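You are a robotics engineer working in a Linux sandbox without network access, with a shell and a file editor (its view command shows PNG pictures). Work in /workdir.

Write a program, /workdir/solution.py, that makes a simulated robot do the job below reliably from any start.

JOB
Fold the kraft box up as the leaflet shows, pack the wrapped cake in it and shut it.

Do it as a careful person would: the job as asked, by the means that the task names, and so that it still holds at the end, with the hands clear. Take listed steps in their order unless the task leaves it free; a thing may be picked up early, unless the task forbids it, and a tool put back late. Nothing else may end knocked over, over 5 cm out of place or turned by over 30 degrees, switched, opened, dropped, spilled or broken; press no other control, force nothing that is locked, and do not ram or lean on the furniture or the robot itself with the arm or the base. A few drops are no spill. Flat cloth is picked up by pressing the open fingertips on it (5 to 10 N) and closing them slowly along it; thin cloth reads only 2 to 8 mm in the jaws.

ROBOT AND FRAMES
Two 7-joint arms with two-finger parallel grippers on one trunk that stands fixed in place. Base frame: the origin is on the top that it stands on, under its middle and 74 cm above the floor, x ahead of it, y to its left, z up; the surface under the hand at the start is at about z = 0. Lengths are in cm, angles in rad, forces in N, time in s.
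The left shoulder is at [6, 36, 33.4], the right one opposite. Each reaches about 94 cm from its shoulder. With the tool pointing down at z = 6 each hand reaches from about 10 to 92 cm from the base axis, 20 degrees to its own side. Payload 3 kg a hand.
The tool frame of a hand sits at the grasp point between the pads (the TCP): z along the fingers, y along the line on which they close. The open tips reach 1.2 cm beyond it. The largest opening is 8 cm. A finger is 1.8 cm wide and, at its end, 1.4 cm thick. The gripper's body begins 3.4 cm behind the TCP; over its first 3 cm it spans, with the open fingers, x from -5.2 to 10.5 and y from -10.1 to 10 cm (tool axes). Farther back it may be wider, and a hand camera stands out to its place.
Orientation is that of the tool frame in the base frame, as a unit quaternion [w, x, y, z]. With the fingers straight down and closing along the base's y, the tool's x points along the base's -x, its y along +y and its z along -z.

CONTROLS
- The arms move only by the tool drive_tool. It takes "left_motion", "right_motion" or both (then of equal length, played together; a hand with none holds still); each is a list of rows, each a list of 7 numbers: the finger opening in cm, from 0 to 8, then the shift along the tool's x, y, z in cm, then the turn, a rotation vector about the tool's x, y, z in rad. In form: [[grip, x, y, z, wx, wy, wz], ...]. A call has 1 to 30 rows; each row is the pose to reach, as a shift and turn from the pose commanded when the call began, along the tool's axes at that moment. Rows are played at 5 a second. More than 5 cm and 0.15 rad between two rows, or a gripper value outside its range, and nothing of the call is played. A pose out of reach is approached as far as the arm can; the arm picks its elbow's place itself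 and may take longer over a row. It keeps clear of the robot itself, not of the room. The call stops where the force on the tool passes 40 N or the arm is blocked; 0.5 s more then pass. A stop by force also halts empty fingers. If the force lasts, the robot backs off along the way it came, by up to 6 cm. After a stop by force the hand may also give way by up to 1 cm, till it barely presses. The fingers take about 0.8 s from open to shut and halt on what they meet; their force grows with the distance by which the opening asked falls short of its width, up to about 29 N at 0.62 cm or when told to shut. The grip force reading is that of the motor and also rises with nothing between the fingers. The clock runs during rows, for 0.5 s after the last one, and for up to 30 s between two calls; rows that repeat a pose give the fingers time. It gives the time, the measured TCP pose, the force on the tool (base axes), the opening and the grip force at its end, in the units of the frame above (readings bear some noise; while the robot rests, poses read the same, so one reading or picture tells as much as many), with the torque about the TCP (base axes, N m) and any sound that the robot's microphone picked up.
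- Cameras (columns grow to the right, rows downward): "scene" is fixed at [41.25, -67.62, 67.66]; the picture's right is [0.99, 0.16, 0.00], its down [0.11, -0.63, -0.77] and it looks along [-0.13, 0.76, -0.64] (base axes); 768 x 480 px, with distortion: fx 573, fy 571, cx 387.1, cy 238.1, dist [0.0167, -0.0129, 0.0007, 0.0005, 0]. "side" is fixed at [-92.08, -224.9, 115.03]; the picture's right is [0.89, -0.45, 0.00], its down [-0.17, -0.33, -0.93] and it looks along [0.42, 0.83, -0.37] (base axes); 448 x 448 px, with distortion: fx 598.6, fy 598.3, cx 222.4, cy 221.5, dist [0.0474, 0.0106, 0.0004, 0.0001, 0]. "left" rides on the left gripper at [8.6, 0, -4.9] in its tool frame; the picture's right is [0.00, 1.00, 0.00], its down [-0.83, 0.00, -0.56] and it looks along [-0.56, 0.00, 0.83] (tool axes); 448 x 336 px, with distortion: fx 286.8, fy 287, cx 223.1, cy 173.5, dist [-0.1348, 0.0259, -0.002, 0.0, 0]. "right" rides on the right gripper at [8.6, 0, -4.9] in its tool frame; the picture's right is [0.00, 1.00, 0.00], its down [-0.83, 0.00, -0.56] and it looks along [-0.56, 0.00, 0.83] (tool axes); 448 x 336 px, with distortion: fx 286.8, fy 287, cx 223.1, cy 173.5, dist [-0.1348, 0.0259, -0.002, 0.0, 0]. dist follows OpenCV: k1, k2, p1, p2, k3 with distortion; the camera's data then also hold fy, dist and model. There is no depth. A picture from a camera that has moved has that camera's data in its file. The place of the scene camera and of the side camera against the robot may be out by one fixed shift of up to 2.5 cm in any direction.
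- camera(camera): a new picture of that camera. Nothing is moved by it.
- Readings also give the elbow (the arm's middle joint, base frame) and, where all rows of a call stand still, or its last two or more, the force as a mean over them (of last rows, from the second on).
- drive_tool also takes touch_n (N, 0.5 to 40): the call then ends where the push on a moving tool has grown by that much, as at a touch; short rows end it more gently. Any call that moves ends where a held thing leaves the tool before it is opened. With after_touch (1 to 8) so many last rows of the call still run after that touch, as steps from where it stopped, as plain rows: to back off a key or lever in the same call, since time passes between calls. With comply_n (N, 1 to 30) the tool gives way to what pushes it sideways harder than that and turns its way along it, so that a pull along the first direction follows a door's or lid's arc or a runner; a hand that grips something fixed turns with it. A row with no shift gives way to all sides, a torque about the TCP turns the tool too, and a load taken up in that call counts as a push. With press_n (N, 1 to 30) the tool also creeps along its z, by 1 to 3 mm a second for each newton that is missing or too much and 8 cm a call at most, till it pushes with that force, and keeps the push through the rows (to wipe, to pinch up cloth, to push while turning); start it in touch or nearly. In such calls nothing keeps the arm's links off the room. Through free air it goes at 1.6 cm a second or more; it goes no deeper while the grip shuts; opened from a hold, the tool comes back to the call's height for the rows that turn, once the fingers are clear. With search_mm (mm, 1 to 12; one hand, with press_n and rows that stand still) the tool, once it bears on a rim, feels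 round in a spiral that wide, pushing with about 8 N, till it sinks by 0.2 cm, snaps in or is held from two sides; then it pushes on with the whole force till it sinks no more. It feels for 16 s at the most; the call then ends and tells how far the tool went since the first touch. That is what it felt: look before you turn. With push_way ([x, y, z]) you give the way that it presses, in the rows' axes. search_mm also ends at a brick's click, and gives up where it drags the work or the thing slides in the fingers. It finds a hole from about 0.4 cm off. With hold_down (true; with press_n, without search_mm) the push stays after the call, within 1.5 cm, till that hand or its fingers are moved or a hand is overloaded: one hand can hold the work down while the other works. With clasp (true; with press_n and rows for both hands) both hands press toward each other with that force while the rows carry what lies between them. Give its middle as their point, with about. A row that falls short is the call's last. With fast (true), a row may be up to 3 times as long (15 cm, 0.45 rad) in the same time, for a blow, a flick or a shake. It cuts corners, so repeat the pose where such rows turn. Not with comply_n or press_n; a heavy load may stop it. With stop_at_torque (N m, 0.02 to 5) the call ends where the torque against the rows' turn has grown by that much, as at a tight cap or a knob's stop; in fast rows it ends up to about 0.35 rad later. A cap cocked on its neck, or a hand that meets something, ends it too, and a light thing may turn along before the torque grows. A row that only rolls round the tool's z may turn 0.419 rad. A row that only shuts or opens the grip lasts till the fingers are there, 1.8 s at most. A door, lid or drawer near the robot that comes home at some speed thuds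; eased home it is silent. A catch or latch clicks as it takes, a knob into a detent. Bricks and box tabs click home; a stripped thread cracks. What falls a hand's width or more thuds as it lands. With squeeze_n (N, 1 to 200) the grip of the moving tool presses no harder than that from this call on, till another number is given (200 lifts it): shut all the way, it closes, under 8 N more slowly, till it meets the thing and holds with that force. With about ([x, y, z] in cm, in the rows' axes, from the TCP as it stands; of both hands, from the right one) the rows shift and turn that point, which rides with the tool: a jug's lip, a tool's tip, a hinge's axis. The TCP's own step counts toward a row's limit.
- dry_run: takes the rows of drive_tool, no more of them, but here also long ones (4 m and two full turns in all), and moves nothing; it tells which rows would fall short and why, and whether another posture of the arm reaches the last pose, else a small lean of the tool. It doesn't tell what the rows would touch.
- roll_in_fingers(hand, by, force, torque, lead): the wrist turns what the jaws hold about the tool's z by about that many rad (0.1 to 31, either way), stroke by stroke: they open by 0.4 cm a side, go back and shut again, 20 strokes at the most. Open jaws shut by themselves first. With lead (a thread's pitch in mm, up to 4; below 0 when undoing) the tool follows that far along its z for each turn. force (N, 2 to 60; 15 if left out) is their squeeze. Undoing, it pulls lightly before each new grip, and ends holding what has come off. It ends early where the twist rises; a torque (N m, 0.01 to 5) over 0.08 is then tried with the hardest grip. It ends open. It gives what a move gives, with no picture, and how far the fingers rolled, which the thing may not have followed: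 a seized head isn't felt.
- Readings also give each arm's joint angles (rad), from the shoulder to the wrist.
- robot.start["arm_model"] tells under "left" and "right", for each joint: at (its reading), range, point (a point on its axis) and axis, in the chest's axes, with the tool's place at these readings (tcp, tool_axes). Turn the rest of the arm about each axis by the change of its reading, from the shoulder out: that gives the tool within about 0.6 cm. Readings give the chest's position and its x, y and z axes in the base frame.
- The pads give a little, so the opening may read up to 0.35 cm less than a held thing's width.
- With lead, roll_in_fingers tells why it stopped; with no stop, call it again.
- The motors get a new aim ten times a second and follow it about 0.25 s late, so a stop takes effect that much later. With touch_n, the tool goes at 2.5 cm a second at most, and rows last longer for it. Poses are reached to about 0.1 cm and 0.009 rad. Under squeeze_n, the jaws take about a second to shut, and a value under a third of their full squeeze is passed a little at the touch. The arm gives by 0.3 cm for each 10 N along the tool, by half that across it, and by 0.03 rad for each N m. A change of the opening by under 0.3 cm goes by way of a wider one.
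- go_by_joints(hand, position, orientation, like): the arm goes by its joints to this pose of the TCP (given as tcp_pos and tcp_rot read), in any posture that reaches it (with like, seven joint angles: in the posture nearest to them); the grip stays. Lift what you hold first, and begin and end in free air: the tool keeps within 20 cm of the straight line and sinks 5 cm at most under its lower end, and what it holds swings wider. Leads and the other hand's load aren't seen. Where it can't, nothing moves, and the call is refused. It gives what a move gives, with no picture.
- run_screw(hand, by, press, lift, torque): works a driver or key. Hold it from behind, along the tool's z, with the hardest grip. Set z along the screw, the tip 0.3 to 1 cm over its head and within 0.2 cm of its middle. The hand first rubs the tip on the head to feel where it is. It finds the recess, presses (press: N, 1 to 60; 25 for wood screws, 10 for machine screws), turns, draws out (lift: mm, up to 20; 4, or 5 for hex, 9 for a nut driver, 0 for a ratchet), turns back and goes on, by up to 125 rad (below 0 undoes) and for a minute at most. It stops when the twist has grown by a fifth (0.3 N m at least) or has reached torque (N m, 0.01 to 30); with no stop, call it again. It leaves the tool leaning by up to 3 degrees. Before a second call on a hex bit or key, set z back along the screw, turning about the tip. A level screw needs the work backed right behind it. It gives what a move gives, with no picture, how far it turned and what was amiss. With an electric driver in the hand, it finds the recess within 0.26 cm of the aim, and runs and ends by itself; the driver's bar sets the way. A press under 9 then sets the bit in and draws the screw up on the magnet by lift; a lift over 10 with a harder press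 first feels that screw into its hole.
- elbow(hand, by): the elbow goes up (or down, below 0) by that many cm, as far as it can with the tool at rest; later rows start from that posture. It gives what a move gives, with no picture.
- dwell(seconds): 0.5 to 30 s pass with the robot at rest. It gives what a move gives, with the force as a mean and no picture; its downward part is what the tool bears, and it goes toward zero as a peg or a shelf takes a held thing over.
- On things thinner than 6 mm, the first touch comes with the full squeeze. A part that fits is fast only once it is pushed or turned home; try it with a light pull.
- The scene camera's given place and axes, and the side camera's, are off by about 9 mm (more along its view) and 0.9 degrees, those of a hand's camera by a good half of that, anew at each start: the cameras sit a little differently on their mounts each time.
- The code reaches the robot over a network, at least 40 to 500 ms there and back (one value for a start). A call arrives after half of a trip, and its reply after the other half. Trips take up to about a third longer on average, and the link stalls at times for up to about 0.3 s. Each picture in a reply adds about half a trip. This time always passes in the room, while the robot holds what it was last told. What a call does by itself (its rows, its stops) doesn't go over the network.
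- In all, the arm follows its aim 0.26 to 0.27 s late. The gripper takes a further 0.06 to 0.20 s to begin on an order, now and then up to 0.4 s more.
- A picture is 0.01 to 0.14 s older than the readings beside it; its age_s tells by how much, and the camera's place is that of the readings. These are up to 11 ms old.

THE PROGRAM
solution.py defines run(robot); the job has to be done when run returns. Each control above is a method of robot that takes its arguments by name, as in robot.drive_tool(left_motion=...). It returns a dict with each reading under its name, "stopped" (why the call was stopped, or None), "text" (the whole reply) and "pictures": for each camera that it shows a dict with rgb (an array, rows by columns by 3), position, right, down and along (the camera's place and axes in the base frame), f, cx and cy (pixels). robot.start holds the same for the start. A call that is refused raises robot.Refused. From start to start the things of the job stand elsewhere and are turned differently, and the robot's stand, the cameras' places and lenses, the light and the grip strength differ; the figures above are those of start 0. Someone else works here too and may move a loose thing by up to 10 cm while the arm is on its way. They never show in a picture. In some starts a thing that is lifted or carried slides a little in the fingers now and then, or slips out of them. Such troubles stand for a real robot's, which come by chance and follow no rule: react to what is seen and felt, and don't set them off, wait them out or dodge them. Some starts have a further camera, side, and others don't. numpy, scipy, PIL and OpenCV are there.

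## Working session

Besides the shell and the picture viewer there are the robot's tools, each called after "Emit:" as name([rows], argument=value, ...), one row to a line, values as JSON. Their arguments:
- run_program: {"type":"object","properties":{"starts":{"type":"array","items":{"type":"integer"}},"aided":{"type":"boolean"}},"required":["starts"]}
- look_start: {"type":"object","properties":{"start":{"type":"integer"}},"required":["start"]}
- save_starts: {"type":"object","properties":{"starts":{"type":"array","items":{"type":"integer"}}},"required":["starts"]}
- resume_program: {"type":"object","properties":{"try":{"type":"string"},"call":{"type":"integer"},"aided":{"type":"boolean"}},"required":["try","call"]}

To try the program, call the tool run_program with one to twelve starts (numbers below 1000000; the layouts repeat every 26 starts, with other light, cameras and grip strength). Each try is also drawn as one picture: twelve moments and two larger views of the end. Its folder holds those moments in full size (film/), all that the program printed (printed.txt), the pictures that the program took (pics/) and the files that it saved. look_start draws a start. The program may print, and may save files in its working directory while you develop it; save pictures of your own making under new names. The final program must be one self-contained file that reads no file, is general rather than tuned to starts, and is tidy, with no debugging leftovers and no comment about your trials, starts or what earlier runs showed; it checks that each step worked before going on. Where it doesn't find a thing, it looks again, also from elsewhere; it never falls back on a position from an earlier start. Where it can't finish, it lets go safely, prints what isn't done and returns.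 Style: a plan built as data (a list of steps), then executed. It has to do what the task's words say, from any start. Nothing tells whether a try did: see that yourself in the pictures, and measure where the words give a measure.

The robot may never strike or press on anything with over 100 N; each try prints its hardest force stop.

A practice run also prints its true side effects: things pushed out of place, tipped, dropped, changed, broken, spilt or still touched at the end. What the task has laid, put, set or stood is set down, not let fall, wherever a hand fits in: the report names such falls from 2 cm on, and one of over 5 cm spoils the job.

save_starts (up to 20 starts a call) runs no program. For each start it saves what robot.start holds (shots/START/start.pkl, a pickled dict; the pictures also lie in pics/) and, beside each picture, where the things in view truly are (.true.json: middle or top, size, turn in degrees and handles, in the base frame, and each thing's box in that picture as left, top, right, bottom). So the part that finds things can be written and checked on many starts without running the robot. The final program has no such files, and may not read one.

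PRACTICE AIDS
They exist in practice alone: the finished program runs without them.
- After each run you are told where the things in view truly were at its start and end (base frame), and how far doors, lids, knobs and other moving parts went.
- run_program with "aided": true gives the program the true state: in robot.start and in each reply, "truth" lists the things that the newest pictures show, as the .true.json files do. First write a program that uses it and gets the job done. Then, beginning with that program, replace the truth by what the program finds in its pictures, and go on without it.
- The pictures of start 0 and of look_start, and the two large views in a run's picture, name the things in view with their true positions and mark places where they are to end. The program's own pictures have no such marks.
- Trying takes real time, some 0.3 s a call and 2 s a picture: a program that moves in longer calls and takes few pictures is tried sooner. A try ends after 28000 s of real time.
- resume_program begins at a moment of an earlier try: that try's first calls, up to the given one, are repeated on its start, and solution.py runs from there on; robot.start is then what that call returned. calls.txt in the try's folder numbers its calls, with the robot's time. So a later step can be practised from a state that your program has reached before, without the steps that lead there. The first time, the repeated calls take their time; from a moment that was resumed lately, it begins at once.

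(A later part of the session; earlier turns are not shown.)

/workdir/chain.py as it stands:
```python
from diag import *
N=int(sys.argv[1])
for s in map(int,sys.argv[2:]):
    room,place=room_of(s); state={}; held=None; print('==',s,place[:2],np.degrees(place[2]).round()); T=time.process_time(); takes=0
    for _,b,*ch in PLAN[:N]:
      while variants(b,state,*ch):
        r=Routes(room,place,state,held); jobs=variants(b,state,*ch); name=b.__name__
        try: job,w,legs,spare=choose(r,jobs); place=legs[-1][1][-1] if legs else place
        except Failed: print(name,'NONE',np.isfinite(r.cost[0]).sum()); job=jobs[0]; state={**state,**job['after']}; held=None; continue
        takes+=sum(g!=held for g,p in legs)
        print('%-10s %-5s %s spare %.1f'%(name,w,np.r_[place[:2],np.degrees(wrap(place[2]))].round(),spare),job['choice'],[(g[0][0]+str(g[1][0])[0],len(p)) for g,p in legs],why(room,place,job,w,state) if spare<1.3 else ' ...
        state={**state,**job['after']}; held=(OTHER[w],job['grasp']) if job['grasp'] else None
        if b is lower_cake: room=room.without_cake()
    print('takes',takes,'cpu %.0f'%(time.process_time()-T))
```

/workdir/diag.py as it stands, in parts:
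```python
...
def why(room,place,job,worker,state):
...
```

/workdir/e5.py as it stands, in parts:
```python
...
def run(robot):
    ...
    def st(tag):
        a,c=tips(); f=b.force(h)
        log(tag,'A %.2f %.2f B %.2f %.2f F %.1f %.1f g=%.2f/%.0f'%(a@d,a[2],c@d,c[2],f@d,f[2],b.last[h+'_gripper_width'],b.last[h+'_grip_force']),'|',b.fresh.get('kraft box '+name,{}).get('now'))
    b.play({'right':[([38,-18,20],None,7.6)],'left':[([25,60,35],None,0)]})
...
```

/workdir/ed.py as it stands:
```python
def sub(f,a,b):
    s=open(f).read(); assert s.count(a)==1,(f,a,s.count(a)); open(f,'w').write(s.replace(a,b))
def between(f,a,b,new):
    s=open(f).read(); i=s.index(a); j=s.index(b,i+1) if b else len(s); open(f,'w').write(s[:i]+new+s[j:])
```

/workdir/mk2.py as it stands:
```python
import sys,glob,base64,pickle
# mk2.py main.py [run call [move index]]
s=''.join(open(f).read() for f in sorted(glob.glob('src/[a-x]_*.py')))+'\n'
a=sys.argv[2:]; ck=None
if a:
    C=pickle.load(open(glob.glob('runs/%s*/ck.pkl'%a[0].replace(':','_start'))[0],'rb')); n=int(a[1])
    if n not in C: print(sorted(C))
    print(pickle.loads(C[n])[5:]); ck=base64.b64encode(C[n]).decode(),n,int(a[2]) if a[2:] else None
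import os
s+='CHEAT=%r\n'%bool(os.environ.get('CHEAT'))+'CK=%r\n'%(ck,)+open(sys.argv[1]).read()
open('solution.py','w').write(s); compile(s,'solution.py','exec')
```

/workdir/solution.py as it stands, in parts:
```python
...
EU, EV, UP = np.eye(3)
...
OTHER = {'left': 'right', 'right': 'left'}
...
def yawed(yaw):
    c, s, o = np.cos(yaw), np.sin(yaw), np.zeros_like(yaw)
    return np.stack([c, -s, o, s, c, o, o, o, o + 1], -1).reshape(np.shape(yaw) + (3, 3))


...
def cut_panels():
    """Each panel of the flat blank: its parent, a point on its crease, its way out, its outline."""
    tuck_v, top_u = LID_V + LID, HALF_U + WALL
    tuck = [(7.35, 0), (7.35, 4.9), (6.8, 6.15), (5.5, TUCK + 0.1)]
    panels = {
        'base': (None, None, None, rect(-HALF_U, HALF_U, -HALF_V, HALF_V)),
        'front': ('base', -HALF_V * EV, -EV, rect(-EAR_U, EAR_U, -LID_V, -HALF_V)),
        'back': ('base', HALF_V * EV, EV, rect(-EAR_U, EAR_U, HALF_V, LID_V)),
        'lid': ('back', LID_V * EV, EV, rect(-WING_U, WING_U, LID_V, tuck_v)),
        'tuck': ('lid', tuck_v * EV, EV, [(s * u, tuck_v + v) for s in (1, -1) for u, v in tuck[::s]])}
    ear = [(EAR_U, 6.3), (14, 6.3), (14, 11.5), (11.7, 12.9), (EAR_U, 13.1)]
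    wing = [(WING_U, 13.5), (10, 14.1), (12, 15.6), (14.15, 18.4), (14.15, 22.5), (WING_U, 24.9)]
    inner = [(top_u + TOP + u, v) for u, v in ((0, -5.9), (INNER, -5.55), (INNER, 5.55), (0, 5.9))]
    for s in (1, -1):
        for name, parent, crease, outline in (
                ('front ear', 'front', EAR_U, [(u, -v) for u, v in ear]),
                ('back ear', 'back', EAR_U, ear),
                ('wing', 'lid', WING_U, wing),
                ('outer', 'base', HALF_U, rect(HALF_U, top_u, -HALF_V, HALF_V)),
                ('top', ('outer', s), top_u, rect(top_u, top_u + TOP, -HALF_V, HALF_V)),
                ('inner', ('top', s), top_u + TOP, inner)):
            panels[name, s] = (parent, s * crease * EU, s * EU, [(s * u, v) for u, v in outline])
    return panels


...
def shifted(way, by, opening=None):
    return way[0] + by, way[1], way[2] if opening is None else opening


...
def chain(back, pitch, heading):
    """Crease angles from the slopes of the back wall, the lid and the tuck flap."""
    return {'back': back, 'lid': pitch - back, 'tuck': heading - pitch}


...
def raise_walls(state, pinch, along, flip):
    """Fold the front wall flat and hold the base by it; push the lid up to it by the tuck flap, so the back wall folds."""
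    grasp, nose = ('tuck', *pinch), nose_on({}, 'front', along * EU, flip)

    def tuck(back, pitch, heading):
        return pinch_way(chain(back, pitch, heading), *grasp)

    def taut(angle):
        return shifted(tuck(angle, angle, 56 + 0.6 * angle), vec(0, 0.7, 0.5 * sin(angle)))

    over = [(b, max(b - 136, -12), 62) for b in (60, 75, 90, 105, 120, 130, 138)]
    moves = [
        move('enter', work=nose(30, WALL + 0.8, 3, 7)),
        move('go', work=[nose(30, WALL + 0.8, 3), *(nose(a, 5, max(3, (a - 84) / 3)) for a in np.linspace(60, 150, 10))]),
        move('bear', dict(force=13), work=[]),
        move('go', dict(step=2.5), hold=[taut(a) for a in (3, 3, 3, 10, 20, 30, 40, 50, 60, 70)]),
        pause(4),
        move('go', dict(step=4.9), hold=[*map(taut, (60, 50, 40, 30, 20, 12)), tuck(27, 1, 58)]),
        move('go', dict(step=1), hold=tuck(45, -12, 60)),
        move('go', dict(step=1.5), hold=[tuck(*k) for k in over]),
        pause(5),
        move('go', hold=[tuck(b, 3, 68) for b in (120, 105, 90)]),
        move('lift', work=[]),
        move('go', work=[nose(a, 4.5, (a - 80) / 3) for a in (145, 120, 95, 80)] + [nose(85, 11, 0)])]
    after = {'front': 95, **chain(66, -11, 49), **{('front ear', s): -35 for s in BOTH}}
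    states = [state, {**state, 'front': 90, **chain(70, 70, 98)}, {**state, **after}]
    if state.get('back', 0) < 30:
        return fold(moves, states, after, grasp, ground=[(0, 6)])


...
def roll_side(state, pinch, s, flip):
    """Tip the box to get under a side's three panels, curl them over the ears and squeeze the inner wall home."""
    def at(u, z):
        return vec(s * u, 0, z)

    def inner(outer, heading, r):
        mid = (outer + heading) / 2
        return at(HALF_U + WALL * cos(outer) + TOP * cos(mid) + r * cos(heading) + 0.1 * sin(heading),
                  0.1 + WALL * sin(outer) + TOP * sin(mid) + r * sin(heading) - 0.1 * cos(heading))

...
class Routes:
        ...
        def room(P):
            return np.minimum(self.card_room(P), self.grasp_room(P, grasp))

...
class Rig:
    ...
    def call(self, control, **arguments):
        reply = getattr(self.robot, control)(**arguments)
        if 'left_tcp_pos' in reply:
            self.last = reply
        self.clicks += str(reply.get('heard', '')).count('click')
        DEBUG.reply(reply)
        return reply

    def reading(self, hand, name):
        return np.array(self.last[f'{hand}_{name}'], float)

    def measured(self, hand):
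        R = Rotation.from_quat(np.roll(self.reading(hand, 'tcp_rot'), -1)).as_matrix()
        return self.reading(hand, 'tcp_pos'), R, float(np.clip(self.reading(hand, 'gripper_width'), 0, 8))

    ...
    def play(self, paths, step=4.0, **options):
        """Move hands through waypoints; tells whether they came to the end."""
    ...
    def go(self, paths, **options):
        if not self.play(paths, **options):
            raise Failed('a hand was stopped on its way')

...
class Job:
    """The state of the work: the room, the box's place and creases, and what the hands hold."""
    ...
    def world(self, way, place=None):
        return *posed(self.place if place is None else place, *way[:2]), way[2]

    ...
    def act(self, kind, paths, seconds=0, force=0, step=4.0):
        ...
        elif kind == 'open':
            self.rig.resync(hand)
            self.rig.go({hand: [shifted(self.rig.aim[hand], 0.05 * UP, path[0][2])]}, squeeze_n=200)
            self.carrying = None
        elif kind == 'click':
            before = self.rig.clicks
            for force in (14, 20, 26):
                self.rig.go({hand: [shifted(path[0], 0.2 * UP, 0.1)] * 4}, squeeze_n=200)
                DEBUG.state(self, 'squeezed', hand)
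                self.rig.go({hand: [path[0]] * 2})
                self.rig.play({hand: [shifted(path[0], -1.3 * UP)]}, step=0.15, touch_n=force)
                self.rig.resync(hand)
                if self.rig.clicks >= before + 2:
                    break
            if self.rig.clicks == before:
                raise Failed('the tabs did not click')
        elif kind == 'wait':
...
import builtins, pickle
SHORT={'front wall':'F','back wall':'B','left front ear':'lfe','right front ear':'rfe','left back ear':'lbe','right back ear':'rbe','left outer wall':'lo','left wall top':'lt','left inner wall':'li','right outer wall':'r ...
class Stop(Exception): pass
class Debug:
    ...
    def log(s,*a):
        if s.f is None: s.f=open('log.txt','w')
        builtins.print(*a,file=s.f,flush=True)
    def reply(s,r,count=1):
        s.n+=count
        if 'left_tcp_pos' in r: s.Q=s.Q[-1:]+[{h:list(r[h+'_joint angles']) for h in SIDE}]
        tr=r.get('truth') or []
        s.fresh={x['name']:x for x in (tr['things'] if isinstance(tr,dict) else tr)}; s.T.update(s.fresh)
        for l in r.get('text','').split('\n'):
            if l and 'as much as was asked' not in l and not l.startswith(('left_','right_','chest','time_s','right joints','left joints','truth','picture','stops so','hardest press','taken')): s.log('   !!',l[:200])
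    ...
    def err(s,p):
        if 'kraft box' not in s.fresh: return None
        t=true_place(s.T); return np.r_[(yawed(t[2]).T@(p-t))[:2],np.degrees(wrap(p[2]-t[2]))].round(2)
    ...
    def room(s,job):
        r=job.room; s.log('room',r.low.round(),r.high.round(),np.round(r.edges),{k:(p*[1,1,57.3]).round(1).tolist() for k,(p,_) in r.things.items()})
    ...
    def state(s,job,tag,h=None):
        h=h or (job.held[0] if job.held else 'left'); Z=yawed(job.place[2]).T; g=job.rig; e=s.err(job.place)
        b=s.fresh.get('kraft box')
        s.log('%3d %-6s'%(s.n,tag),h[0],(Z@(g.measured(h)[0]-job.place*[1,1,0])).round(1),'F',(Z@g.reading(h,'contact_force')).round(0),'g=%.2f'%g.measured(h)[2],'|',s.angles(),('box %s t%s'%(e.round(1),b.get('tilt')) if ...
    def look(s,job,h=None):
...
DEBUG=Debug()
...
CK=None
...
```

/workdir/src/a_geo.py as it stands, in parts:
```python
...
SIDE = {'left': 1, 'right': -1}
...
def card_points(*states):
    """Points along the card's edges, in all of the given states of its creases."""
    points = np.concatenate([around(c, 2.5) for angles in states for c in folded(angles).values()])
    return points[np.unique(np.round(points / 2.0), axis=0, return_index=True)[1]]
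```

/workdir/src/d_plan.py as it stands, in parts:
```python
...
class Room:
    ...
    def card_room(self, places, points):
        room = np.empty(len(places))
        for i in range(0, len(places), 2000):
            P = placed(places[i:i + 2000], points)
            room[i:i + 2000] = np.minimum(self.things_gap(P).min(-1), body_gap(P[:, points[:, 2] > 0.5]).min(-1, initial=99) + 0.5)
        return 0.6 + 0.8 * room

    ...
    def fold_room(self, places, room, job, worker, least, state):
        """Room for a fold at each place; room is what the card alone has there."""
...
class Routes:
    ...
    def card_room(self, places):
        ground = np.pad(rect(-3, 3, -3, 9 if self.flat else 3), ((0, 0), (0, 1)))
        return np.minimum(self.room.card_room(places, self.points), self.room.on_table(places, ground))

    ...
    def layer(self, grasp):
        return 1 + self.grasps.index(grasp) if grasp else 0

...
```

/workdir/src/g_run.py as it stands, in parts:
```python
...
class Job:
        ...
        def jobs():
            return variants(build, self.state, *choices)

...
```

```bash
cd /workdir; cat > t_e.py <<'E'
import base64,os,traceback
def run(robot):
    DEBUG.reply(robot.start,0); job=Job(robot); rig=job.rig
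    d,cams,_,rig.aim,room,first,mid=pickle.loads(base64.b64decode(CK[0])); DEBUG.n=CK[1]; job.__dict__.update(d); job.room.__dict__.update(room)
    J=roll_side(job.state,*mid[0]); h=mid[1]; home=job.world(J['moves'][mid[2]][1]['work'][0]); s=mid[0][1]; nm='right' if s>0 else 'left'
    def L(tag):
        Z=yawed(job.place[2]).T; T=DEBUG.T; b=T['kraft box']
        DEBUG.log('%-8s'%tag,(Z@(rig.measured(h)[0]-job.place*[1,1,0])).round(2),'F',(Z@rig.reading(h,'contact_force')).round(0),'g %.2f/%.0f'%(rig.measured(h)[2],rig.reading(h,'grip_force')),
          *['%.1f'%T['kraft box '+n]['now'] for n in (nm+' outer wall',nm+' wall top',nm+' inner wall',nm+' front ear',nm+' back ear','front wall','back wall')],'tilt',b.get('tilt'),'z',b['centre'][2],DEBUG.err(job.place))
    rig.call('camera',camera=h); L('start'); DEBUG.log(DEBUG.T['kraft box '+nm+' inner wall'],DEBUG.T['kraft box'])
    def push(g,zs):
        for z in zs:
            rig.play({h:[shifted(home,z*UP,g)]*2},step=0.15); L('g%.2f z%.1f'%(g,z))
            if rig.clicks or rig.reading(h,'contact_force')[2]>30: break
    rig.go({h:[shifted(home,0.2*UP,0.1)]*4},squeeze_n=200); L('squeezed')
    exec(VAR)
    rig.call('camera',camera=OTHER[h]); rig.call('camera',camera=h)
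E
python3 mk2.py t_e.py 062:27 286; echo "VAR='push(0.55,[0,-0.2,-0.4,-0.6,-0.8,-1.0,-1.2]); rig.clicks or push(0.9,[-1.1,-1.1]); rig.clicks or push(0.1,[-1.1,-1.1])'" >> solution.py
```

```text
(3, (((1, 25, -1), 1, 1), 'right', 20))
```

Emit:
resume_program(try="062_start27", call=286, aided=true)

```text
start 27: the program ran to its end; ended at 706 s after 11 calls; force stops 0; side effects: kraft flap is still touched; kraft right side is still touched; kraft right inner is still touched; picture: runs/063_start27/film.png
truly, at the start (base frame, cm): kraft box middle [18.3, -20.4, 0.1], turned -99.0 degrees; wrapped cake middle [15.3, -58.3, 2.7], turned 89.0 degrees; kraft box inside top [18.7, -20.4, 0.2], turned -99.0 degrees; box leaflet middle [57.8, -8.9, 13.3], turned -77.0 degrees; red t-shirt middle [9.0, -89.3, 1.1]; kraft box left lid wing middle [39.1, -13.1, 0.1], turned to 0.0 degrees (shut 90.0, open 0.0); cake tray middle [15.3, -58.3, 0.6], turned 89.0 degrees; kraft box tuck flap middle [46.5, -25.0, 0.1], turned to -0.0 degrees (shut 90.0, open 0.0); kraft box left back ear middle [29.5, -11.0, 0.1], turned to 0.0 degrees (shut 90.0, open 0.0); yellow t-shirt middle [30.0, -89.3, 1.1]; kraft box lid middle [37.3, -23.5, 0.1], turned to -0.0 degrees (shut 90.0, open 0.0); kraft box left inner wall middle [21.4, -0.8, 0.1], turned to 0.0 degrees (shut 90.0, open 0.0); kraft box back wall middle [27.8, -21.9, 0.1], turned to -0.0 degrees (shut 90.0, open 0.0); kraft box left wall top middle [20.8, -4.6, 0.1], turned to 0.0 degrees (shut 90.0, open 0.0); kraft box left outer wall middle [20.2, -8.3, 0.1], turned to -0.0 degrees (shut 90.0, open 0.0); kraft box right lid wing middle [35.7, -33.8, 0.1], turned to 0.0 degrees (shut 90.0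, open 0.0)
truly, at the end (base frame, cm): kraft box middle [17.0, -2.1, 0.1], turned -36.0 degrees; wrapped cake middle [15.3, -58.3, 2.7], turned 89.0 degrees; kraft box inside top [17.3, -1.8, 0.2], turned -36.0 degrees; kraft box right inner wall middle [23.6, -6.9, 3.8], turned to 92.7 degrees (shut 90.0, open 0.0); kraft box right outer wall middle [23.9, -7.2, 3.7], turned to 90.1 degrees (shut 90.0, open 0.0); kraft box right wall top middle [23.7, -7.0, 7.3], turned to 87.7 degrees (shut 90.0, open 0.0); kraft box right front ear middle [21.6, -10.1, 3.8], turned to 89.7 degrees (shut 90.0, open 0.0); kraft box right back ear middle [26.0, -4.1, 3.8], turned to 89.7 degrees (shut 90.0, open 0.0); kraft box tuck flap middle [28.2, 13.0, 14.9], turned to 53.5 degrees (shut 90.0, open 0.0); kraft box front wall middle [13.2, -7.3, 3.7], turned to 84.1 degrees (shut 90.0, open 0.0); kraft box back wall middle [20.9, 3.1, 3.7], turned to 84.1 degrees (shut 90.0, open 0.0); kraft box lid middle [24.4, 7.9, 9.5], turned to -62.5 degrees (shut 90.0, open 0.0); kraft box right lid wing middle [32.9, 1.8, 9.4], turned to -1.2 degrees (shut 90.0, open 0.0); kraft box left front ear middle [7.8, 0.1, 3.8], turned to 81.3 degrees (shut 90.0, open 0.0); kraft box left lid wing middle [16.1, 14.2, 9.3], turned to -6.1 degrees (shut 90.0, open 0.0); kraft box left back ear middle [12.0, 6.3, 3.8], turned to 75.6 degrees (shut 90.0, open 0.0)
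truly, parts that move: kraft box left lid wing turns from 90 (shut) to 0 (open) degrees: 0 at the start, -17.6 to 0.7 on the way, -6.1 at the end; kraft box tuck flap turns from 90 (shut) to 0 (open) degrees: -0 at the start, -0 to 108.8 on the way, 53.5 at the end; kraft box left back ear turns from 90 (shut) to 0 (open) degrees: 0 at the start, -4.3 to 130.4 on the way, 75.6 at the end; kraft box lid turns from 90 (shut) to 0 (open) degrees: -0 at the start, -137.6 to 7.6 on the way, -62.5 at the end; kraft box left inner wall turns from 90 (shut) to 0 (open) degrees: 0 at the start, 0 to 0 on the way, -0 at the end; kraft box back wall turns from 90 (shut) to 0 (open) degrees: -0 at the start, -0.1 to 141.3 on the way, 84.1 at the end; kraft box left wall top turns from 90 (shut) to 0 (open) degrees: 0 at the start, 0 to 0.1 on the way, 0 at the end; kraft box left outer wall turns from 90 (shut) to 0 (open) degrees: -0 at the start, -0 to 0.4 on the way, 0.3 at the end
```

```bash
cd /workdir; cat runs/$(ls runs | tail -1)/log.txt | cut -c1-400; cat f1.txt f2.txt | grep -E '^==|NONE|spare (-|0\.[0-4])|takes' | cut -c1-230 | paste -sd' ' | sed 's/== /\n== /g' | cut -c1-520
```

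```text
start    [7.75 0.12 4.41] F [2. 1. 0.] g 1.42/2 90.2 79.3 91.8 91.4 90.5 83.4 83.8 tilt 0 z 0.1 [ 0.24 -0.32  1.  ]
{'name': 'kraft box right inner wall', 'centre': [22.9, -6.5, 3.9], 'handles': [[22.6, -6.3, 1.1]], 'moves': 'turns', 'axis': [-0.6, -0.8, 0.0], 'pivot': [23.4, -6.9, 7.4], 'now': 91.8, 'shut_open': [90.0, 0.0]} {'name': 'kraft box', 'centre': [16.9, -2.0, 0.1], 'size': [17.1, 12.2, 0.2], 'yaw': -37.0, 'tilt': 0, 'foot_top_z': [0.0, 0.2]}
squeezed [8.26 0.15 4.61] F [ 1. -0. -0.] g 0.62/22 90.3 71.5 108.6 89.9 89.9 83.8 84.4 tilt 0 z 0.2 [ 0.1 -0.3  0. ]
g0.55 z0.0 [8.23 0.12 4.47] F [2. 2. 3.] g 0.62/21 90.3 71.6 108.6 89.9 89.9 83.8 84.1 tilt 0 z 0.1 [ 0.1 -0.3  0. ]
g0.55 z-0.2 [8.27 0.11 4.45] F [-0.  0.  6.] g 0.62/21 90.0 71.8 108.4 89.6 89.6 83.8 83.9 tilt 0 z 0.1 [ 0.1 -0.3  0. ]
g0.55 z-0.4 [8.28 0.12 4.45] F [-2. -1. 15.] g 0.62/21 90.0 72.0 108.2 89.6 89.6 83.8 83.8 tilt 0 z 0.1 [ 0.1 -0.3  0. ]
g0.55 z-0.6 [8.27 0.12 4.44] F [ 1. -6. 23.] g 0.62/22 90.2 72.7 107.5 89.8 89.8 83.8 83.8 tilt 0 z 0.1 [ 0.1 -0.3  0. ]
g0.55 z-0.8 [8.29 0.15 4.42] F [-1. -6. 23.] g 0.63/21 90.0 76.2 104.1 89.6 89.6 83.8 83.8 tilt 0 z 0.1 [ 0.1 -0.3  0. ]
g0.55 z-1.0 [8.27 0.16 4.34] F [-0. -5. 25.] g 0.63/21 90.0 84.3 96.1 89.6 89.6 84.0 84.0 tilt 0 z 0.1 [ 0.1 -0.3  0. ]
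   !! heard: click, click
g0.55 z-1.2 [8.3  0.18 4.18] F [-0. -4. 29.] g 0.64/22 90.1 87.7 92.7 89.7 89.7 84.1 84.1 tilt 0 z 0.1 [ 0.1 -0.3  0. ]

== 0 [13.4 13. ] -93.0 takes 14 cpu 58 
== 1 [ 18.3 -20.4] -99.0 takes 12 cpu 65 
== 2 [ 11.3 -17.8] 115.0 lift_flap NONE 68 lift_flap NONE 1 takes 10 cpu 41 
== 3 [13.9  5.8] -97.0 takes 10 cpu 54 
== 4 [ 13.6 -17.1] 62.0 takes 11 cpu 42 
== 5 [13.3 17. ] 72.0 lift_flap  right [19. -1. 72.] spare -0.1 ('front', 0, 1, 50, -1, 25) [('r0', 6), ('r0', 10)] {'hold body16': -0.1, 'arms': -0.0, 'hold body22': 0.5} takes 9 cpu 55 
== 6 [ 9.5 19.4] 60.0 takes 9 cpu 55 
== 7 [ 10.7 -17.4] 100.0 lift_flap NONE 66 lift_flap NONE 1 takes 11 cpu 40 
== 8 [18.6 23.5] 94.0 takes 9 cpu 67 
== 9 [18.1  8.8] -59.0 takes 8 cpu 55 
== 10 [  9.9 -14.8] 87.0 lift_flap  right [  16.  -21. -153.] spare 0.1 ('tuck', -4, 1, 0, 1, 25) [('lf', 9), ('rf', 17)] {'hold body3': 0.1, 'hold body19': 0.1, 'table': 0.3, 'work q4': 0.3} takes 13 cpu 42 
== 11 [  8.7 -18.4] 98.0 lift_flap NONE 77 lift_flap NONE 1 takes 10 cpu 39 
== 12 [12.6 15. ] 104.0 lift_flap  left  [ 17.  13. 104.] spare -0.3 ('front', -4, 1, 50, 1, 25) [('r0', 4)] {'hold q6': -0.3, 'hold body15': 0.4} fold_wing NONE 1 fold_wing NONE 1 takes 5 cpu 56 
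== 13 [ 13.1 -14.9] -96.0 takes 9 cpu 77 
== 14 [10.5 17.8] -57.0 lift_flap  right [ 20.  22. -27.] spare -0.1 ('front', 4, 1, -50, 1, 25) [('lt', 15)] {'work body22': -0.1, 'card/things': 0.4, 'arms': 0.6, 'work q6': 0.6, 'hold q4': 0.8} takes 15 cpu 45 
== 15 [20.3 26.8] 88.0 fold_wing NONE 1 fold_wing NONE 1 takes 5 cpu 65 
== 16 [12.8 15.9] -79.0 lift_flap  left  [  9.  10. -79.] spare 0.3 ('tuck', 4, -1, 50, 1, 25) [('r0', 6)] {'hold body22': 0.3, 'work things': 0.3, 'hold q6': 0.7, 'arms': 1.0} takes 11 cpu 60 
== 17 [  7.9 -18.2] 51.0 lift_flap NONE 1 lift_flap NONE 1 raise_walls NONE 1 takes 9 cpu 51 
== 18 [13.2 18. ] -74.0 lift_flap  left  [  7.  16. -74.] spare 0.3 ('tuck', -4, 1, 50, 1, 25) [('r0', 6)] {'hold body22': 0.3, 'arms': 0.3, 'hold body10': 0.5, 'work things': 0.9, 'work q4': 1.4} takes 12 cpu 51 
== 19 [ 12.6 -16.9] 56.0 takes 12 cpu 42 
== 20 [19.  20.9] 101.0 lift_flap  left  [ 25.  27. 101.] spare 0.3 ('front', -4, 1, 50, 1, 25) [('r0', 7)] {'hold body22': 0.3, 'arms': 0.7, 'table': 1.1} takes 9 cpu 64 
== 21 [16.6 16.6] -82.0 takes 9 cpu 56 
== 22 [10.7 18.4] 100.0 lift_flap  left  [ 17.  14. 100.] spare -0.0 ('front', -4, 1, 50, -1, 25) [('r0', 6)] {'hold body22': -0.0, 'hold q6': 0.5} fold_wing NONE 1 fold_wing NONE 1 takes 5 cpu 53 
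== 23 [ 12.8 -19. ] 109.0 lift_flap NONE 65 lift_flap NONE 1 takes 9 cpu 42 
== 24 [ 2.2 19.7] -118.0 lift_flap NONE 49 lift_flap NONE 677 raise_walls left  [  34.  -22. -158.] spare 0.4 ((0, 0, 1), 3.5, 1) [('rt', 37)] {'card/things': 0.4, 'hold things': 0.5} fold_wing NONE 1 fold_wing NONE 1 shut_lid NONE 1 takes 7 cpu 44 
== 25 [14.1 18.3] 113.0 fold_wing NONE 1 fold_wing NONE 1 takes 5 cpu 56
```

```bash
cd /workdir; python3 mk2.py t_e.py 062:27 286; echo "VAR='rig.go({h:[shifted(home,0.2*UP,0)]*3},squeeze_n=5); L(\"eased\"); push(0,[0,-0.2,-0.4,-0.6,-0.8,-1.0,-1.2]); push(0,[-1.0]); rig.go({h:[shifted(home,-0.4*UP,3)]*4},squeeze_n=200); L(\"open\")'" >> solution.py
```

```text
(3, (((1, 25, -1), 1, 1), 'right', 20))
```

Emit:
resume_program(try="062_start27", call=286, aided=true)

```text
start 27: the program crashed; ended at 709 s after 12 calls; force stops 1, the hardest at 40 N; side effects: kraft flap is still touched; picture: runs/064_start27/film.png
truly, at the start (base frame, cm): kraft box middle [18.3, -20.4, 0.1], turned -99.0 degrees; wrapped cake middle [15.3, -58.3, 2.7], turned 89.0 degrees; kraft box inside top [18.7, -20.4, 0.2], turned -99.0 degrees; box leaflet middle [57.8, -8.9, 13.3], turned -77.0 degrees; red t-shirt middle [9.0, -89.3, 1.1]; kraft box left lid wing middle [39.1, -13.1, 0.1], turned to 0.0 degrees (shut 90.0, open 0.0); cake tray middle [15.3, -58.3, 0.6], turned 89.0 degrees; kraft box tuck flap middle [46.5, -25.0, 0.1], turned to -0.0 degrees (shut 90.0, open 0.0); kraft box left back ear middle [29.5, -11.0, 0.1], turned to 0.0 degrees (shut 90.0, open 0.0); yellow t-shirt middle [30.0, -89.3, 1.1]; kraft box lid middle [37.3, -23.5, 0.1], turned to -0.0 degrees (shut 90.0, open 0.0); kraft box left inner wall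 middle [21.4, -0.8, 0.1], turned to 0.0 degrees (shut 90.0, open 0.0); kraft box back wall middle [27.8, -21.9, 0.1], turned to -0.0 degrees (shut 90.0, open 0.0); kraft box left wall top middle [20.8, -4.6, 0.1], turned to 0.0 degrees (shut 90.0, open 0.0); kraft box left outer wall middle [20.2, -8.3, 0.1], turned to -0.0 degrees (shut 90.0, open 0.0); kraft box right lid wing middle [35.7, -33.8, 0.1], turned to 0.0 degrees (shut 90.0, open 0.0)
truly, at the end (base frame, cm): kraft box middle [17.1, -2.2, 0.1], turned -36.0 degrees; wrapped cake middle [15.3, -58.3, 2.7], turned 89.0 degrees; kraft box inside top [17.4, -1.9, 0.2], turned -36.0 degrees; kraft box right inner wall middle [23.6, -6.9, 3.8], turned to 92.5 degrees (shut 90.0, open 0.0); kraft box right outer wall middle [24.1, -7.2, 3.7], turned to 90.1 degrees (shut 90.0, open 0.0); kraft box right wall top middle [23.9, -7.1, 7.3], turned to 86.9 degrees (shut 90.0, open 0.0); kraft box right front ear middle [21.7, -10.1, 3.8], turned to 89.7 degrees (shut 90.0, open 0.0); kraft box right back ear middle [26.1, -4.1, 3.8], turned to 89.7 degrees (shut 90.0, open 0.0); kraft box tuck flap middle [28.2, 13.0, 14.9], turned to 53.5 degrees (shut 90.0, open 0.0); kraft box front wall middle [13.3, -7.4, 3.6], turned to 84.2 degrees (shut 90.0, open 0.0); kraft box back wall middle [21.0, 3.0, 3.7], turned to 84.1 degrees (shut 90.0, open 0.0); kraft box lid middle [24.4, 7.8, 9.5], turned to -62.5 degrees (shut 90.0, open 0.0); kraft box right lid wing middle [33.0, 1.7, 9.5], turned to -1.2 degrees (shut 90.0, open 0.0); kraft box left front ear middle [7.9, -0.1, 3.8], turned to 81.3 degrees (shut 90.0, open 0.0); kraft box left back ear middle [12.1, 6.2, 3.8], turned to 75.6 degrees (shut 90.0,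 open 0.0); kraft box left lid wing middle [16.1, 14.2, 9.2], turned to -6.1 degrees (shut 90.0, open 0.0)
truly, parts that move: kraft box left lid wing turns from 90 (shut) to 0 (open) degrees: 0 at the start, -6.1 to 0 on the way, -6.1 at the end; kraft box tuck flap turns from 90 (shut) to 0 (open) degrees: -0 at the start, -0 to 54.5 on the way, 53.5 at the end; kraft box left back ear turns from 90 (shut) to 0 (open) degrees: 0 at the start, 0 to 75.8 on the way, 75.6 at the end; kraft box lid turns from 90 (shut) to 0 (open) degrees: -0 at the start, -64 to -0 on the way, -62.5 at the end; kraft box left inner wall turns from 90 (shut) to 0 (open) degrees: 0 at the start, 0 to 0 on the way, 0 at the end; kraft box back wall turns from 90 (shut) to 0 (open) degrees: -0 at the start, -0 to 84.4 on the way, 84.1 at the end; kraft box left wall top turns from 90 (shut) to 0 (open) degrees: 0 at the start, 0 to 0 on the way, 0 at the end; kraft box left outer wall turns from 90 (shut) to 0 (open) degrees: -0 at the start, -0 to -0 on the way, -0 at the end
Traceback (most recent call last):
  File "solution.py", line 1722, in run
    exec(VAR)
    ~~~~^^^^^
  File "<string>", line 1, in <module>
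  File "solution.py", line 876, in go
    raise Failed('a hand was stopped on its way')
<run_path>.Failed: a hand was stopped on its way
```

```bash
cd /workdir; grep -v "^{" runs/$(ls runs | tail -1)/log.txt | cut -c1-200
```

```text
start    [7.75 0.12 4.41] F [2. 1. 0.] g 1.42/2 90.2 79.3 91.8 91.4 90.5 83.4 83.8 tilt 0 z 0.1 [ 0.24 -0.32  1.  ]
squeezed [8.26 0.15 4.61] F [ 1. -0. -0.] g 0.62/22 90.3 71.5 108.6 89.9 89.9 83.8 84.4 tilt 0 z 0.2 [ 0.1 -0.3  0. ]
eased    [8.26 0.15 4.61] F [ 1. -0. -1.] g 0.62/21 90.3 71.5 108.6 89.9 89.9 83.8 84.4 tilt 0 z 0.2 [ 0.1 -0.3  0. ]
g0.00 z0.0 [8.27 0.05 4.48] F [1. 2. 2.] g 0.62/21 90.1 71.6 108.5 89.7 89.7 83.8 83.6 tilt 0 z 0.1 [ 0.04 -0.22  0.  ]
g0.00 z-0.2 [8.29 0.06 4.46] F [-2.  0. 10.] g 0.62/22 90.0 71.8 108.4 89.6 89.6 83.8 83.6 tilt 0 z 0.1 [ 0.04 -0.22  0.  ]
g0.00 z-0.4 [8.28 0.07 4.46] F [ 0. -3. 16.] g 0.62/22 90.1 71.8 108.3 89.7 89.7 83.8 83.5 tilt 0 z 0.1 [ 0.04 -0.22  0.  ]
g0.00 z-0.6 [8.28 0.08 4.45] F [-1. -8. 22.] g 0.62/21 90.1 72.8 107.4 89.7 89.7 83.8 83.6 tilt 0 z 0.1 [ 0.04 -0.22  0.  ]
g0.00 z-0.8 [8.27 0.11 4.41] F [-0. -6. 24.] g 0.63/21 90.2 75.7 104.6 89.8 89.8 83.8 83.6 tilt 0 z 0.1 [ 0.04 -0.22  0.  ]
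g0.00 z-1.0 [8.3  0.13 4.35] F [-0. -6. 25.] g 0.63/21 90.1 82.0 98.3 89.7 89.7 83.9 83.8 tilt 0 z 0.1 [ 0.1 -0.3  0. ]
   !! heard: click, click
g0.00 z-1.2 [8.29 0.15 4.22] F [-0. -5. 28.] g 0.64/22 90.1 87.6 92.8 89.7 89.7 84.1 84.0 tilt 0 z 0.1 [ 0.1 -0.3  0. ]
g0.00 z-1.0 [8.27 0.16 4.2 ] F [ 2. -4. 21.] g 0.63/22 90.2 87.6 92.8 89.8 89.8 84.1 84.1 tilt 0 z 0.1 [ 0.1 -0.3  0. ]
   !! stopped in row 2 (right hand): the force on the tool passed its limit at 40 N (the readings are from after the stop); the commanded pose is now the measured one
   ?? arms 6.3 2/18 | l body 18.5 #15 at [29. 16. 26.] q [ 0.48 -0.02  0.18  2.54  0.29  1.08 -0.22] | r body 7.4 #22 at [ 12. -12.  25.] q [ 0.98  0.21  0.01  2.88 -0.13  0.05  0.18]
```

```bash
cd /workdir; python3 mk2.py t_e.py 062:27 286; echo "VAR='rig.go({h:[shifted(home,0.2*UP,0.7)]*4}); L(\"eased\"); push(0.7,[0,-0.2,-0.4,-0.6,-0.8,-1.0,-1.2]); rig.go({h:[shifted(home,0*UP,0.7)]*2}); rig.go({h:[shifted(home,0*UP,3)]*4}); L(\"open\")'" >> solution.py
```

```text
(3, (((1, 25, -1), 1, 1), 'right', 20))
```

Emit:
resume_program(try="062_start27", call=286, aided=true)

```text
start 27: the program ran to its end; ended at 710 s after 13 calls; force stops 0; side effects: kraft flap is still touched; picture: runs/065_start27/film.png
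truly, at the start (base frame, cm): kraft box middle [18.3, -20.4, 0.1], turned -99.0 degrees; wrapped cake middle [15.3, -58.3, 2.7], turned 89.0 degrees; kraft box inside top [18.7, -20.4, 0.2], turned -99.0 degrees; box leaflet middle [57.8, -8.9, 13.3], turned -77.0 degrees; red t-shirt middle [9.0, -89.3, 1.1]; kraft box left lid wing middle [39.1, -13.1, 0.1], turned to 0.0 degrees (shut 90.0, open 0.0); cake tray middle [15.3, -58.3, 0.6], turned 89.0 degrees; kraft box tuck flap middle [46.5, -25.0, 0.1], turned to -0.0 degrees (shut 90.0, open 0.0); kraft box left back ear middle [29.5, -11.0, 0.1], turned to 0.0 degrees (shut 90.0, open 0.0); yellow t-shirt middle [30.0, -89.3, 1.1]; kraft box lid middle [37.3, -23.5, 0.1], turned to -0.0 degrees (shut 90.0, open 0.0); kraft box left inner wall middle [21.4, -0.8, 0.1], turned to 0.0 degrees (shut 90.0, open 0.0); kraft box back wall middle [27.8, -21.9, 0.1], turned to -0.0 degrees (shut 90.0, open 0.0); kraft box left wall top middle [20.8, -4.6, 0.1], turned to 0.0 degrees (shut 90.0, open 0.0); kraft box left outer wall middle [20.2, -8.3, 0.1], turned to -0.0 degrees (shut 90.0, open 0.0); kraft box right lid wing middle [35.7, -33.8, 0.1], turned to 0.0 degrees (shut 90.0, open 0.0)
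truly, at the end (base frame, cm): kraft box middle [17.2, -2.1, 0.2], turned -36.0 degrees; wrapped cake middle [15.3, -58.3, 2.7], turned 89.0 degrees; kraft box inside top [17.4, -1.8, 0.3], turned -36.0 degrees; kraft box right inner wall middle [23.7, -6.9, 3.8], turned to 91.8 degrees (shut 90.0, open 0.0); kraft box right outer wall middle [24.1, -7.2, 3.8], turned to 89.6 degrees (shut 90.0, open 0.0); kraft box right wall top middle [23.9, -7.1, 7.4], turned to 87.6 degrees (shut 90.0, open 0.0); kraft box right front ear middle [21.7, -10.1, 3.8], turned to 89.5 degrees (shut 90.0, open 0.0); kraft box right back ear middle [26.1, -4.1, 3.8], turned to 89.5 degrees (shut 90.0, open 0.0); kraft box tuck flap middle [28.2, 13.0, 14.9], turned to 54.1 degrees (shut 90.0, open 0.0); kraft box front wall middle [13.4, -7.3, 3.7], turned to 84.2 degrees (shut 90.0, open 0.0); kraft box back wall middle [21.0, 3.1, 3.8], turned to 84.8 degrees (shut 90.0, open 0.0); kraft box lid middle [24.4, 7.8, 9.5], turned to -64.1 degrees (shut 90.0, open 0.0); kraft box right lid wing middle [33.0, 1.7, 9.5], turned to -1.2 degrees (shut 90.0, open 0.0); kraft box left front ear middle [7.9, 0.0, 3.8], turned to 81.2 degrees (shut 90.0, open 0.0); kraft box left lid wing middle [16.1, 14.1, 9.3], turned to -6.1 degrees (shut 90.0, open 0.0); kraft box left back ear middle [12.1, 6.2, 3.9], turned to 75.4 degrees (shut 90.0, open 0.0)
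truly, parts that move: kraft box left lid wing turns from 90 (shut) to 0 (open) degrees: 0 at the start, -6.1 to 0 on the way, -6.1 at the end; kraft box tuck flap turns from 90 (shut) to 0 (open) degrees: -0 at the start, -0 to 55.5 on the way, 54.1 at the end; kraft box left back ear turns from 90 (shut) to 0 (open) degrees: 0 at the start, 0 to 75.8 on the way, 75.4 at the end; kraft box lid turns from 90 (shut) to 0 (open) degrees: -0 at the start, -64.5 to -0 on the way, -64.1 at the end; kraft box left inner wall turns from 90 (shut) to 0 (open) degrees: 0 at the start, 0 to 0 on the way, 0 at the end; kraft box back wall turns from 90 (shut) to 0 (open) degrees: -0 at the start, -0 to 84.8 on the way, 84.8 at the end; kraft box left wall top turns from 90 (shut) to 0 (open) degrees: 0 at the start, 0 to 0 on the way, 0 at the end; kraft box left outer wall turns from 90 (shut) to 0 (open) degrees: -0 at the start, -0 to -0 on the way, -0 at the end
```

```bash
cd /workdir; grep -v "^{" runs/$(ls runs | tail -1)/log.txt | cut -c1-200
```

```text
start    [7.75 0.12 4.41] F [2. 1. 0.] g 1.42/2 90.2 79.3 91.8 91.4 90.5 83.4 83.8 tilt 0 z 0.1 [ 0.24 -0.32  1.  ]
squeezed [8.26 0.15 4.61] F [ 1. -0. -0.] g 0.62/22 90.3 71.5 108.6 89.9 89.9 83.8 84.4 tilt 0 z 0.2 [ 0.1 -0.3  0. ]
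eased    [8.24 0.15 4.59] F [1. 1. 2.] g 0.63/10 90.3 71.7 108.4 89.9 89.9 83.8 84.4 tilt 0 z 0.1 [ 0.1 -0.3  0. ]
g0.70 z0.0 [ 8.32 -0.    4.39] F [1. 1. 2.] g 0.62/10 90.0 71.8 108.4 89.6 89.6 83.8 84.1 tilt 0 z 0.1 [ 0.1 -0.3  0. ]
g0.70 z-0.2 [8.33 0.06 4.2 ] F [1. 2. 1.] g 0.69/1 90.0 72.3 107.4 89.6 89.6 83.8 84.5 tilt 0 z 0.1 [ 0.01 -0.36  0.  ]
g0.70 z-0.4 [8.33 0.03 4.1 ] F [ 2. -0.  4.] g 0.72/1 89.9 74.8 104.8 89.6 89.6 83.8 84.5 tilt 0 z 0.1 [ 0.01 -0.36  0.  ]
g0.70 z-0.6 [8.35 0.09 4.04] F [ 0. -1.  8.] g 0.72/2 89.7 81.6 98.3 89.5 89.5 83.8 84.6 tilt 0 z 0.1 [ 0.01 -0.36  0.  ]
g0.70 z-0.8 [8.35 0.09 4.  ] F [ 1. -3. 12.] g 0.72/2 89.6 86.3 93.5 89.5 89.5 84.0 84.7 tilt 0 z 0.1 [ 0.01 -0.36  0.  ]
   !! heard: click, click
g0.70 z-1.0 [8.35 0.09 3.97] F [ 1. -3. 15.] g 0.72/2 89.6 88.3 91.5 89.5 89.5 84.2 84.7 tilt 0 z 0.1 [ 0.01 -0.36  0.  ]
open     [ 8.33 -0.    4.49] F [-1.  1. -1.] g 3.01/0 89.6 87.6 91.8 89.5 89.5 84.2 84.8 tilt 0 z 0.2 [-0.07 -0.42  0.  ]
```

```bash
cd /workdir
python3 - <<'E'
from ed import *
sub('chain.py',"except Failed: print(name,'NONE',np.isfinite(r.cost[0]).sum()); job=jobs[0];","except Failed: print(name,'NONE',np.isfinite(r.cost[0]).sum(),nearest(r,jobs)); job=jobs[0];")
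sub('chain.py',"N=int(sys.argv[1])","""def nearest(r,jobs):
    out=[]
    for job,w in product(jobs,SIDE):
        g=(OTHER[w],job['grasp']) if job['grasp'] else None
        live=np.flatnonzero(np.isfinite(r.cost[r.layer(g)]))
        if len(live):
            sp=r.room.fold_room(r.places[live],r.room.card_room(r.places[live],card_points(*job['states'])),job,w,-4,r.state); i=sp.argmax(); out.append((sp[i],r.places[live[i]],job,w))
    out.sort(key=lambda x:-x[0])
    return ''.join('\\n      %.1f %s %s %s %s'%(sp,(p*[1,1,57.3]).round(),w,j['choice'],why(r.room,p,j,w,r.state)) for sp,p,j,w in out[:2])+' least %.1f card %.1f'%(r.least,r.card_room(r.place[None])[0])
N=int(sys.argv[1])""")
E
export OMP_NUM_THREADS=1; python3 chain.py 1 2 7 11 17 23 24 > f1.txt & python3 chain.py 6 12 15 > f2.txt; wait; cat f1.txt | cut -c1-250; grep -A3 'roll_side\|NONE\|lower' f2.txt | cut -c1-220 | head -30
```

```text
== 2 [ 11.3 -17.8] 115.0
lift_flap NONE 68 
      -1.1 [ 21. -14. 115.] right ('front', -4, 1, -50, 1, 25) {'arms': -6.0}
      -1.1 [ 21. -14. 115.] right ('front', -4, -1, -50, 1, 25) {'arms': -6.0} least 0.3 card 3.0
lift_flap NONE 1 
      -3.2 [ 11. -18. 115.] right ('front', 0, 1, -50, 1, 10) {'arms': -5.3}
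      -3.2 [ 11. -18. 115.] right ('front', 0, 1, -50, -1, 10) {'arms': -5.3} least -0.3 card 0.4
takes 0 cpu 12
== 7 [ 10.7 -17.4] 100.0
lift_flap NONE 66 
      -1.0 [ 21. -19. 100.] right ('front', 0, 1, -50, 1, 10) {'arms': -4.5}
      -1.0 [ 21. -19. 100.] right ('front', 0, 1, -50, -1, 10) {'arms': -4.5} least 0.3 card 2.2
lift_flap NONE 1 
      -3.0 [ 11. -17. 100.] left ('front', 4, 1, -50, 1, 25) {'hold body19': -3.0, 'arms': -1.9}
      -3.0 [ 11. -17. 100.] left ('front', 4, 1, -50, -1, 25) {'hold body19': -3.0, 'arms': -1.9} least 0.3 card 2.2
takes 0 cpu 12
== 11 [  8.7 -18.4] 98.0
lift_flap NONE 77 
      -1.0 [ 21. -18.  98.] right ('front', 4, 1, -50, 1, 10) {'arms': -4.9}
      -1.0 [ 21. -18.  98.] right ('front', 4, 1, -50, -1, 10) {'arms': -4.9} least 0.3 card 2.4
lift_flap NONE 1 
      -3.0 [  9. -18.  98.] left ('front', 4, 1, -50, 1, 25) {'hold body19': -3.0, 'arms': -1.9}
      -3.0 [  9. -18.  98.] left ('front', 4, 1, -50, -1, 25) {'hold body19': -3.0, 'arms': -1.9} least 0.3 card 5.9
takes 0 cpu 12
== 17 [  7.9 -18.2] 51.0
lift_flap NONE 1 
      -4.3 [  8. -18.  51.] right ('tuck', -4, 1, -50, 1, 25) {'arms': -9.1}
      -4.3 [  8. -18.  51.] right ('tuck', -4, 1, -50, -1, 25) {'arms': -9.1} least 0.3 card 5.4
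lift_flap NONE 1 
      -5.6 [  8. -18.  51.] left ('front', -4, 1, 0, 1, 10) {'work body22': -10.6, 'arms': -10.1}
      -5.6 [  8. -18.  51.] right ('front', -4, 1, 0, 1, 10) {'work q4': -13.6} least -0.8 card -0.1
takes 0 cpu 9
== 23 [ 12.8 -19. ] 109.0
lift_flap NONE 65 
      -1.0 [ 19. -21. 109.] right ('front', 4, 1, -50, 1, 10) {'arms': -4.6}
      -1.0 [ 19. -21. 109.] right ('front', 4, 1, -50, -1, 10) {'arms': -4.6} least 0.3 card 2.6
lift_flap NONE 1 
      -2.6 [ 13. -19. 109.] right ('front', 0, 1, -50, 1, 25) {'arms': -5.1}
      -2.6 [ 13. -19. 109.] right ('front', 0, 1, -50, -1, 25) {'arms': -5.1} least -0.1 card 0.6
takes 0 cpu 12
== 24 [ 2.2 19.7] -118.0
lift_flap NONE 49 
      -1.1 [   0.   16. -118.] right ('tuck', 0, -1, 50, -1, 25) {'arms': -2.6}
      -1.1 [  -4.   18. -118.] right ('tuck', 4, 1, 50, -1, 10) {'arms': -1.7, 'hold body12': -1.1} least 0.3 card 3.9
lift_flap NONE 677 
      -1.5 [ -4.  22. -68.] left ('front', 4, 1, -50, 1, 25) {'arms': -5.2}
      -1.5 [ -4.  22. -68.] left ('front', 4, 1, -50, -1, 25) {'arms': -5.2} least 0.3 card 4.6
takes 0 cpu 16
roll_side  left  [ 23. -21. -96.] spare 2.6 ((1, 25, 1), -1, -1) [('rt', 17)] 
roll_side  right [ 21.  -3. -46.] spare 2.9 ((0, 0, -1), 1, 1) [('rt', 3), ('lt', 16)] 
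lower_cake left  [ 21.  -3. -46.] spare 3.4 (1,) [('lt', 1)] 
fold_wing NONE 1 
      -1.3 [ 21.  -3. 314.] right ((0, 0, -1), 1, -1) {'arms': -1.3}
      -4.8 [ 21.  -3. 314.] left ((0, 0, 1), -1, -1) {'work q6': -15.6} least 0.3 card 4.7
fold_wing NONE 1 
      -4.8 [ 21.  -3. 314.] left ((0, 0, 1), -1, -1) {'work q6': -15.6}
      -4.8 [ 21.  -3. 314.] left ((0, 0, -1), -1, -1) {'work q6': -15.6} least 0.3 card 4.7
takes 5 cpu 53
--
roll_side  right [ 20.  21. -82.] spare 2.1 ((-1, 25, 1), 1, 1) [('lt', 21)] 
roll_side  left  [  20.    3. -132.] spare 2.4 ((0, 0, 1), -1, -1) [('lt', 3), ('rt', 16)] 
lower_cake right [  20.    3. -132.] spare 3.3 (1,) [('rt', 1)] 
fold_wing NONE 1 
      -1.2 [  20.    3. -132.] left ((0, 0, 1), -1, -1) {'arms': -1.2}
      -4.9 [  20.    3. -132.] right ((-1, 25, 1), -1, -1) {'arms': -11.6} least 0.3 card 4.4
fold_wing NONE 1 
      -1.2 [  20.    3. -132.] left ((0, 0, 1), -1, -1) {'arms': -1.2}
      -4.9 [  20.    3. -132.] right ((-1, 25, 1), -1, -1) {'arms': -11.6} least 0.3 card 4.4
takes 5 cpu 65
```

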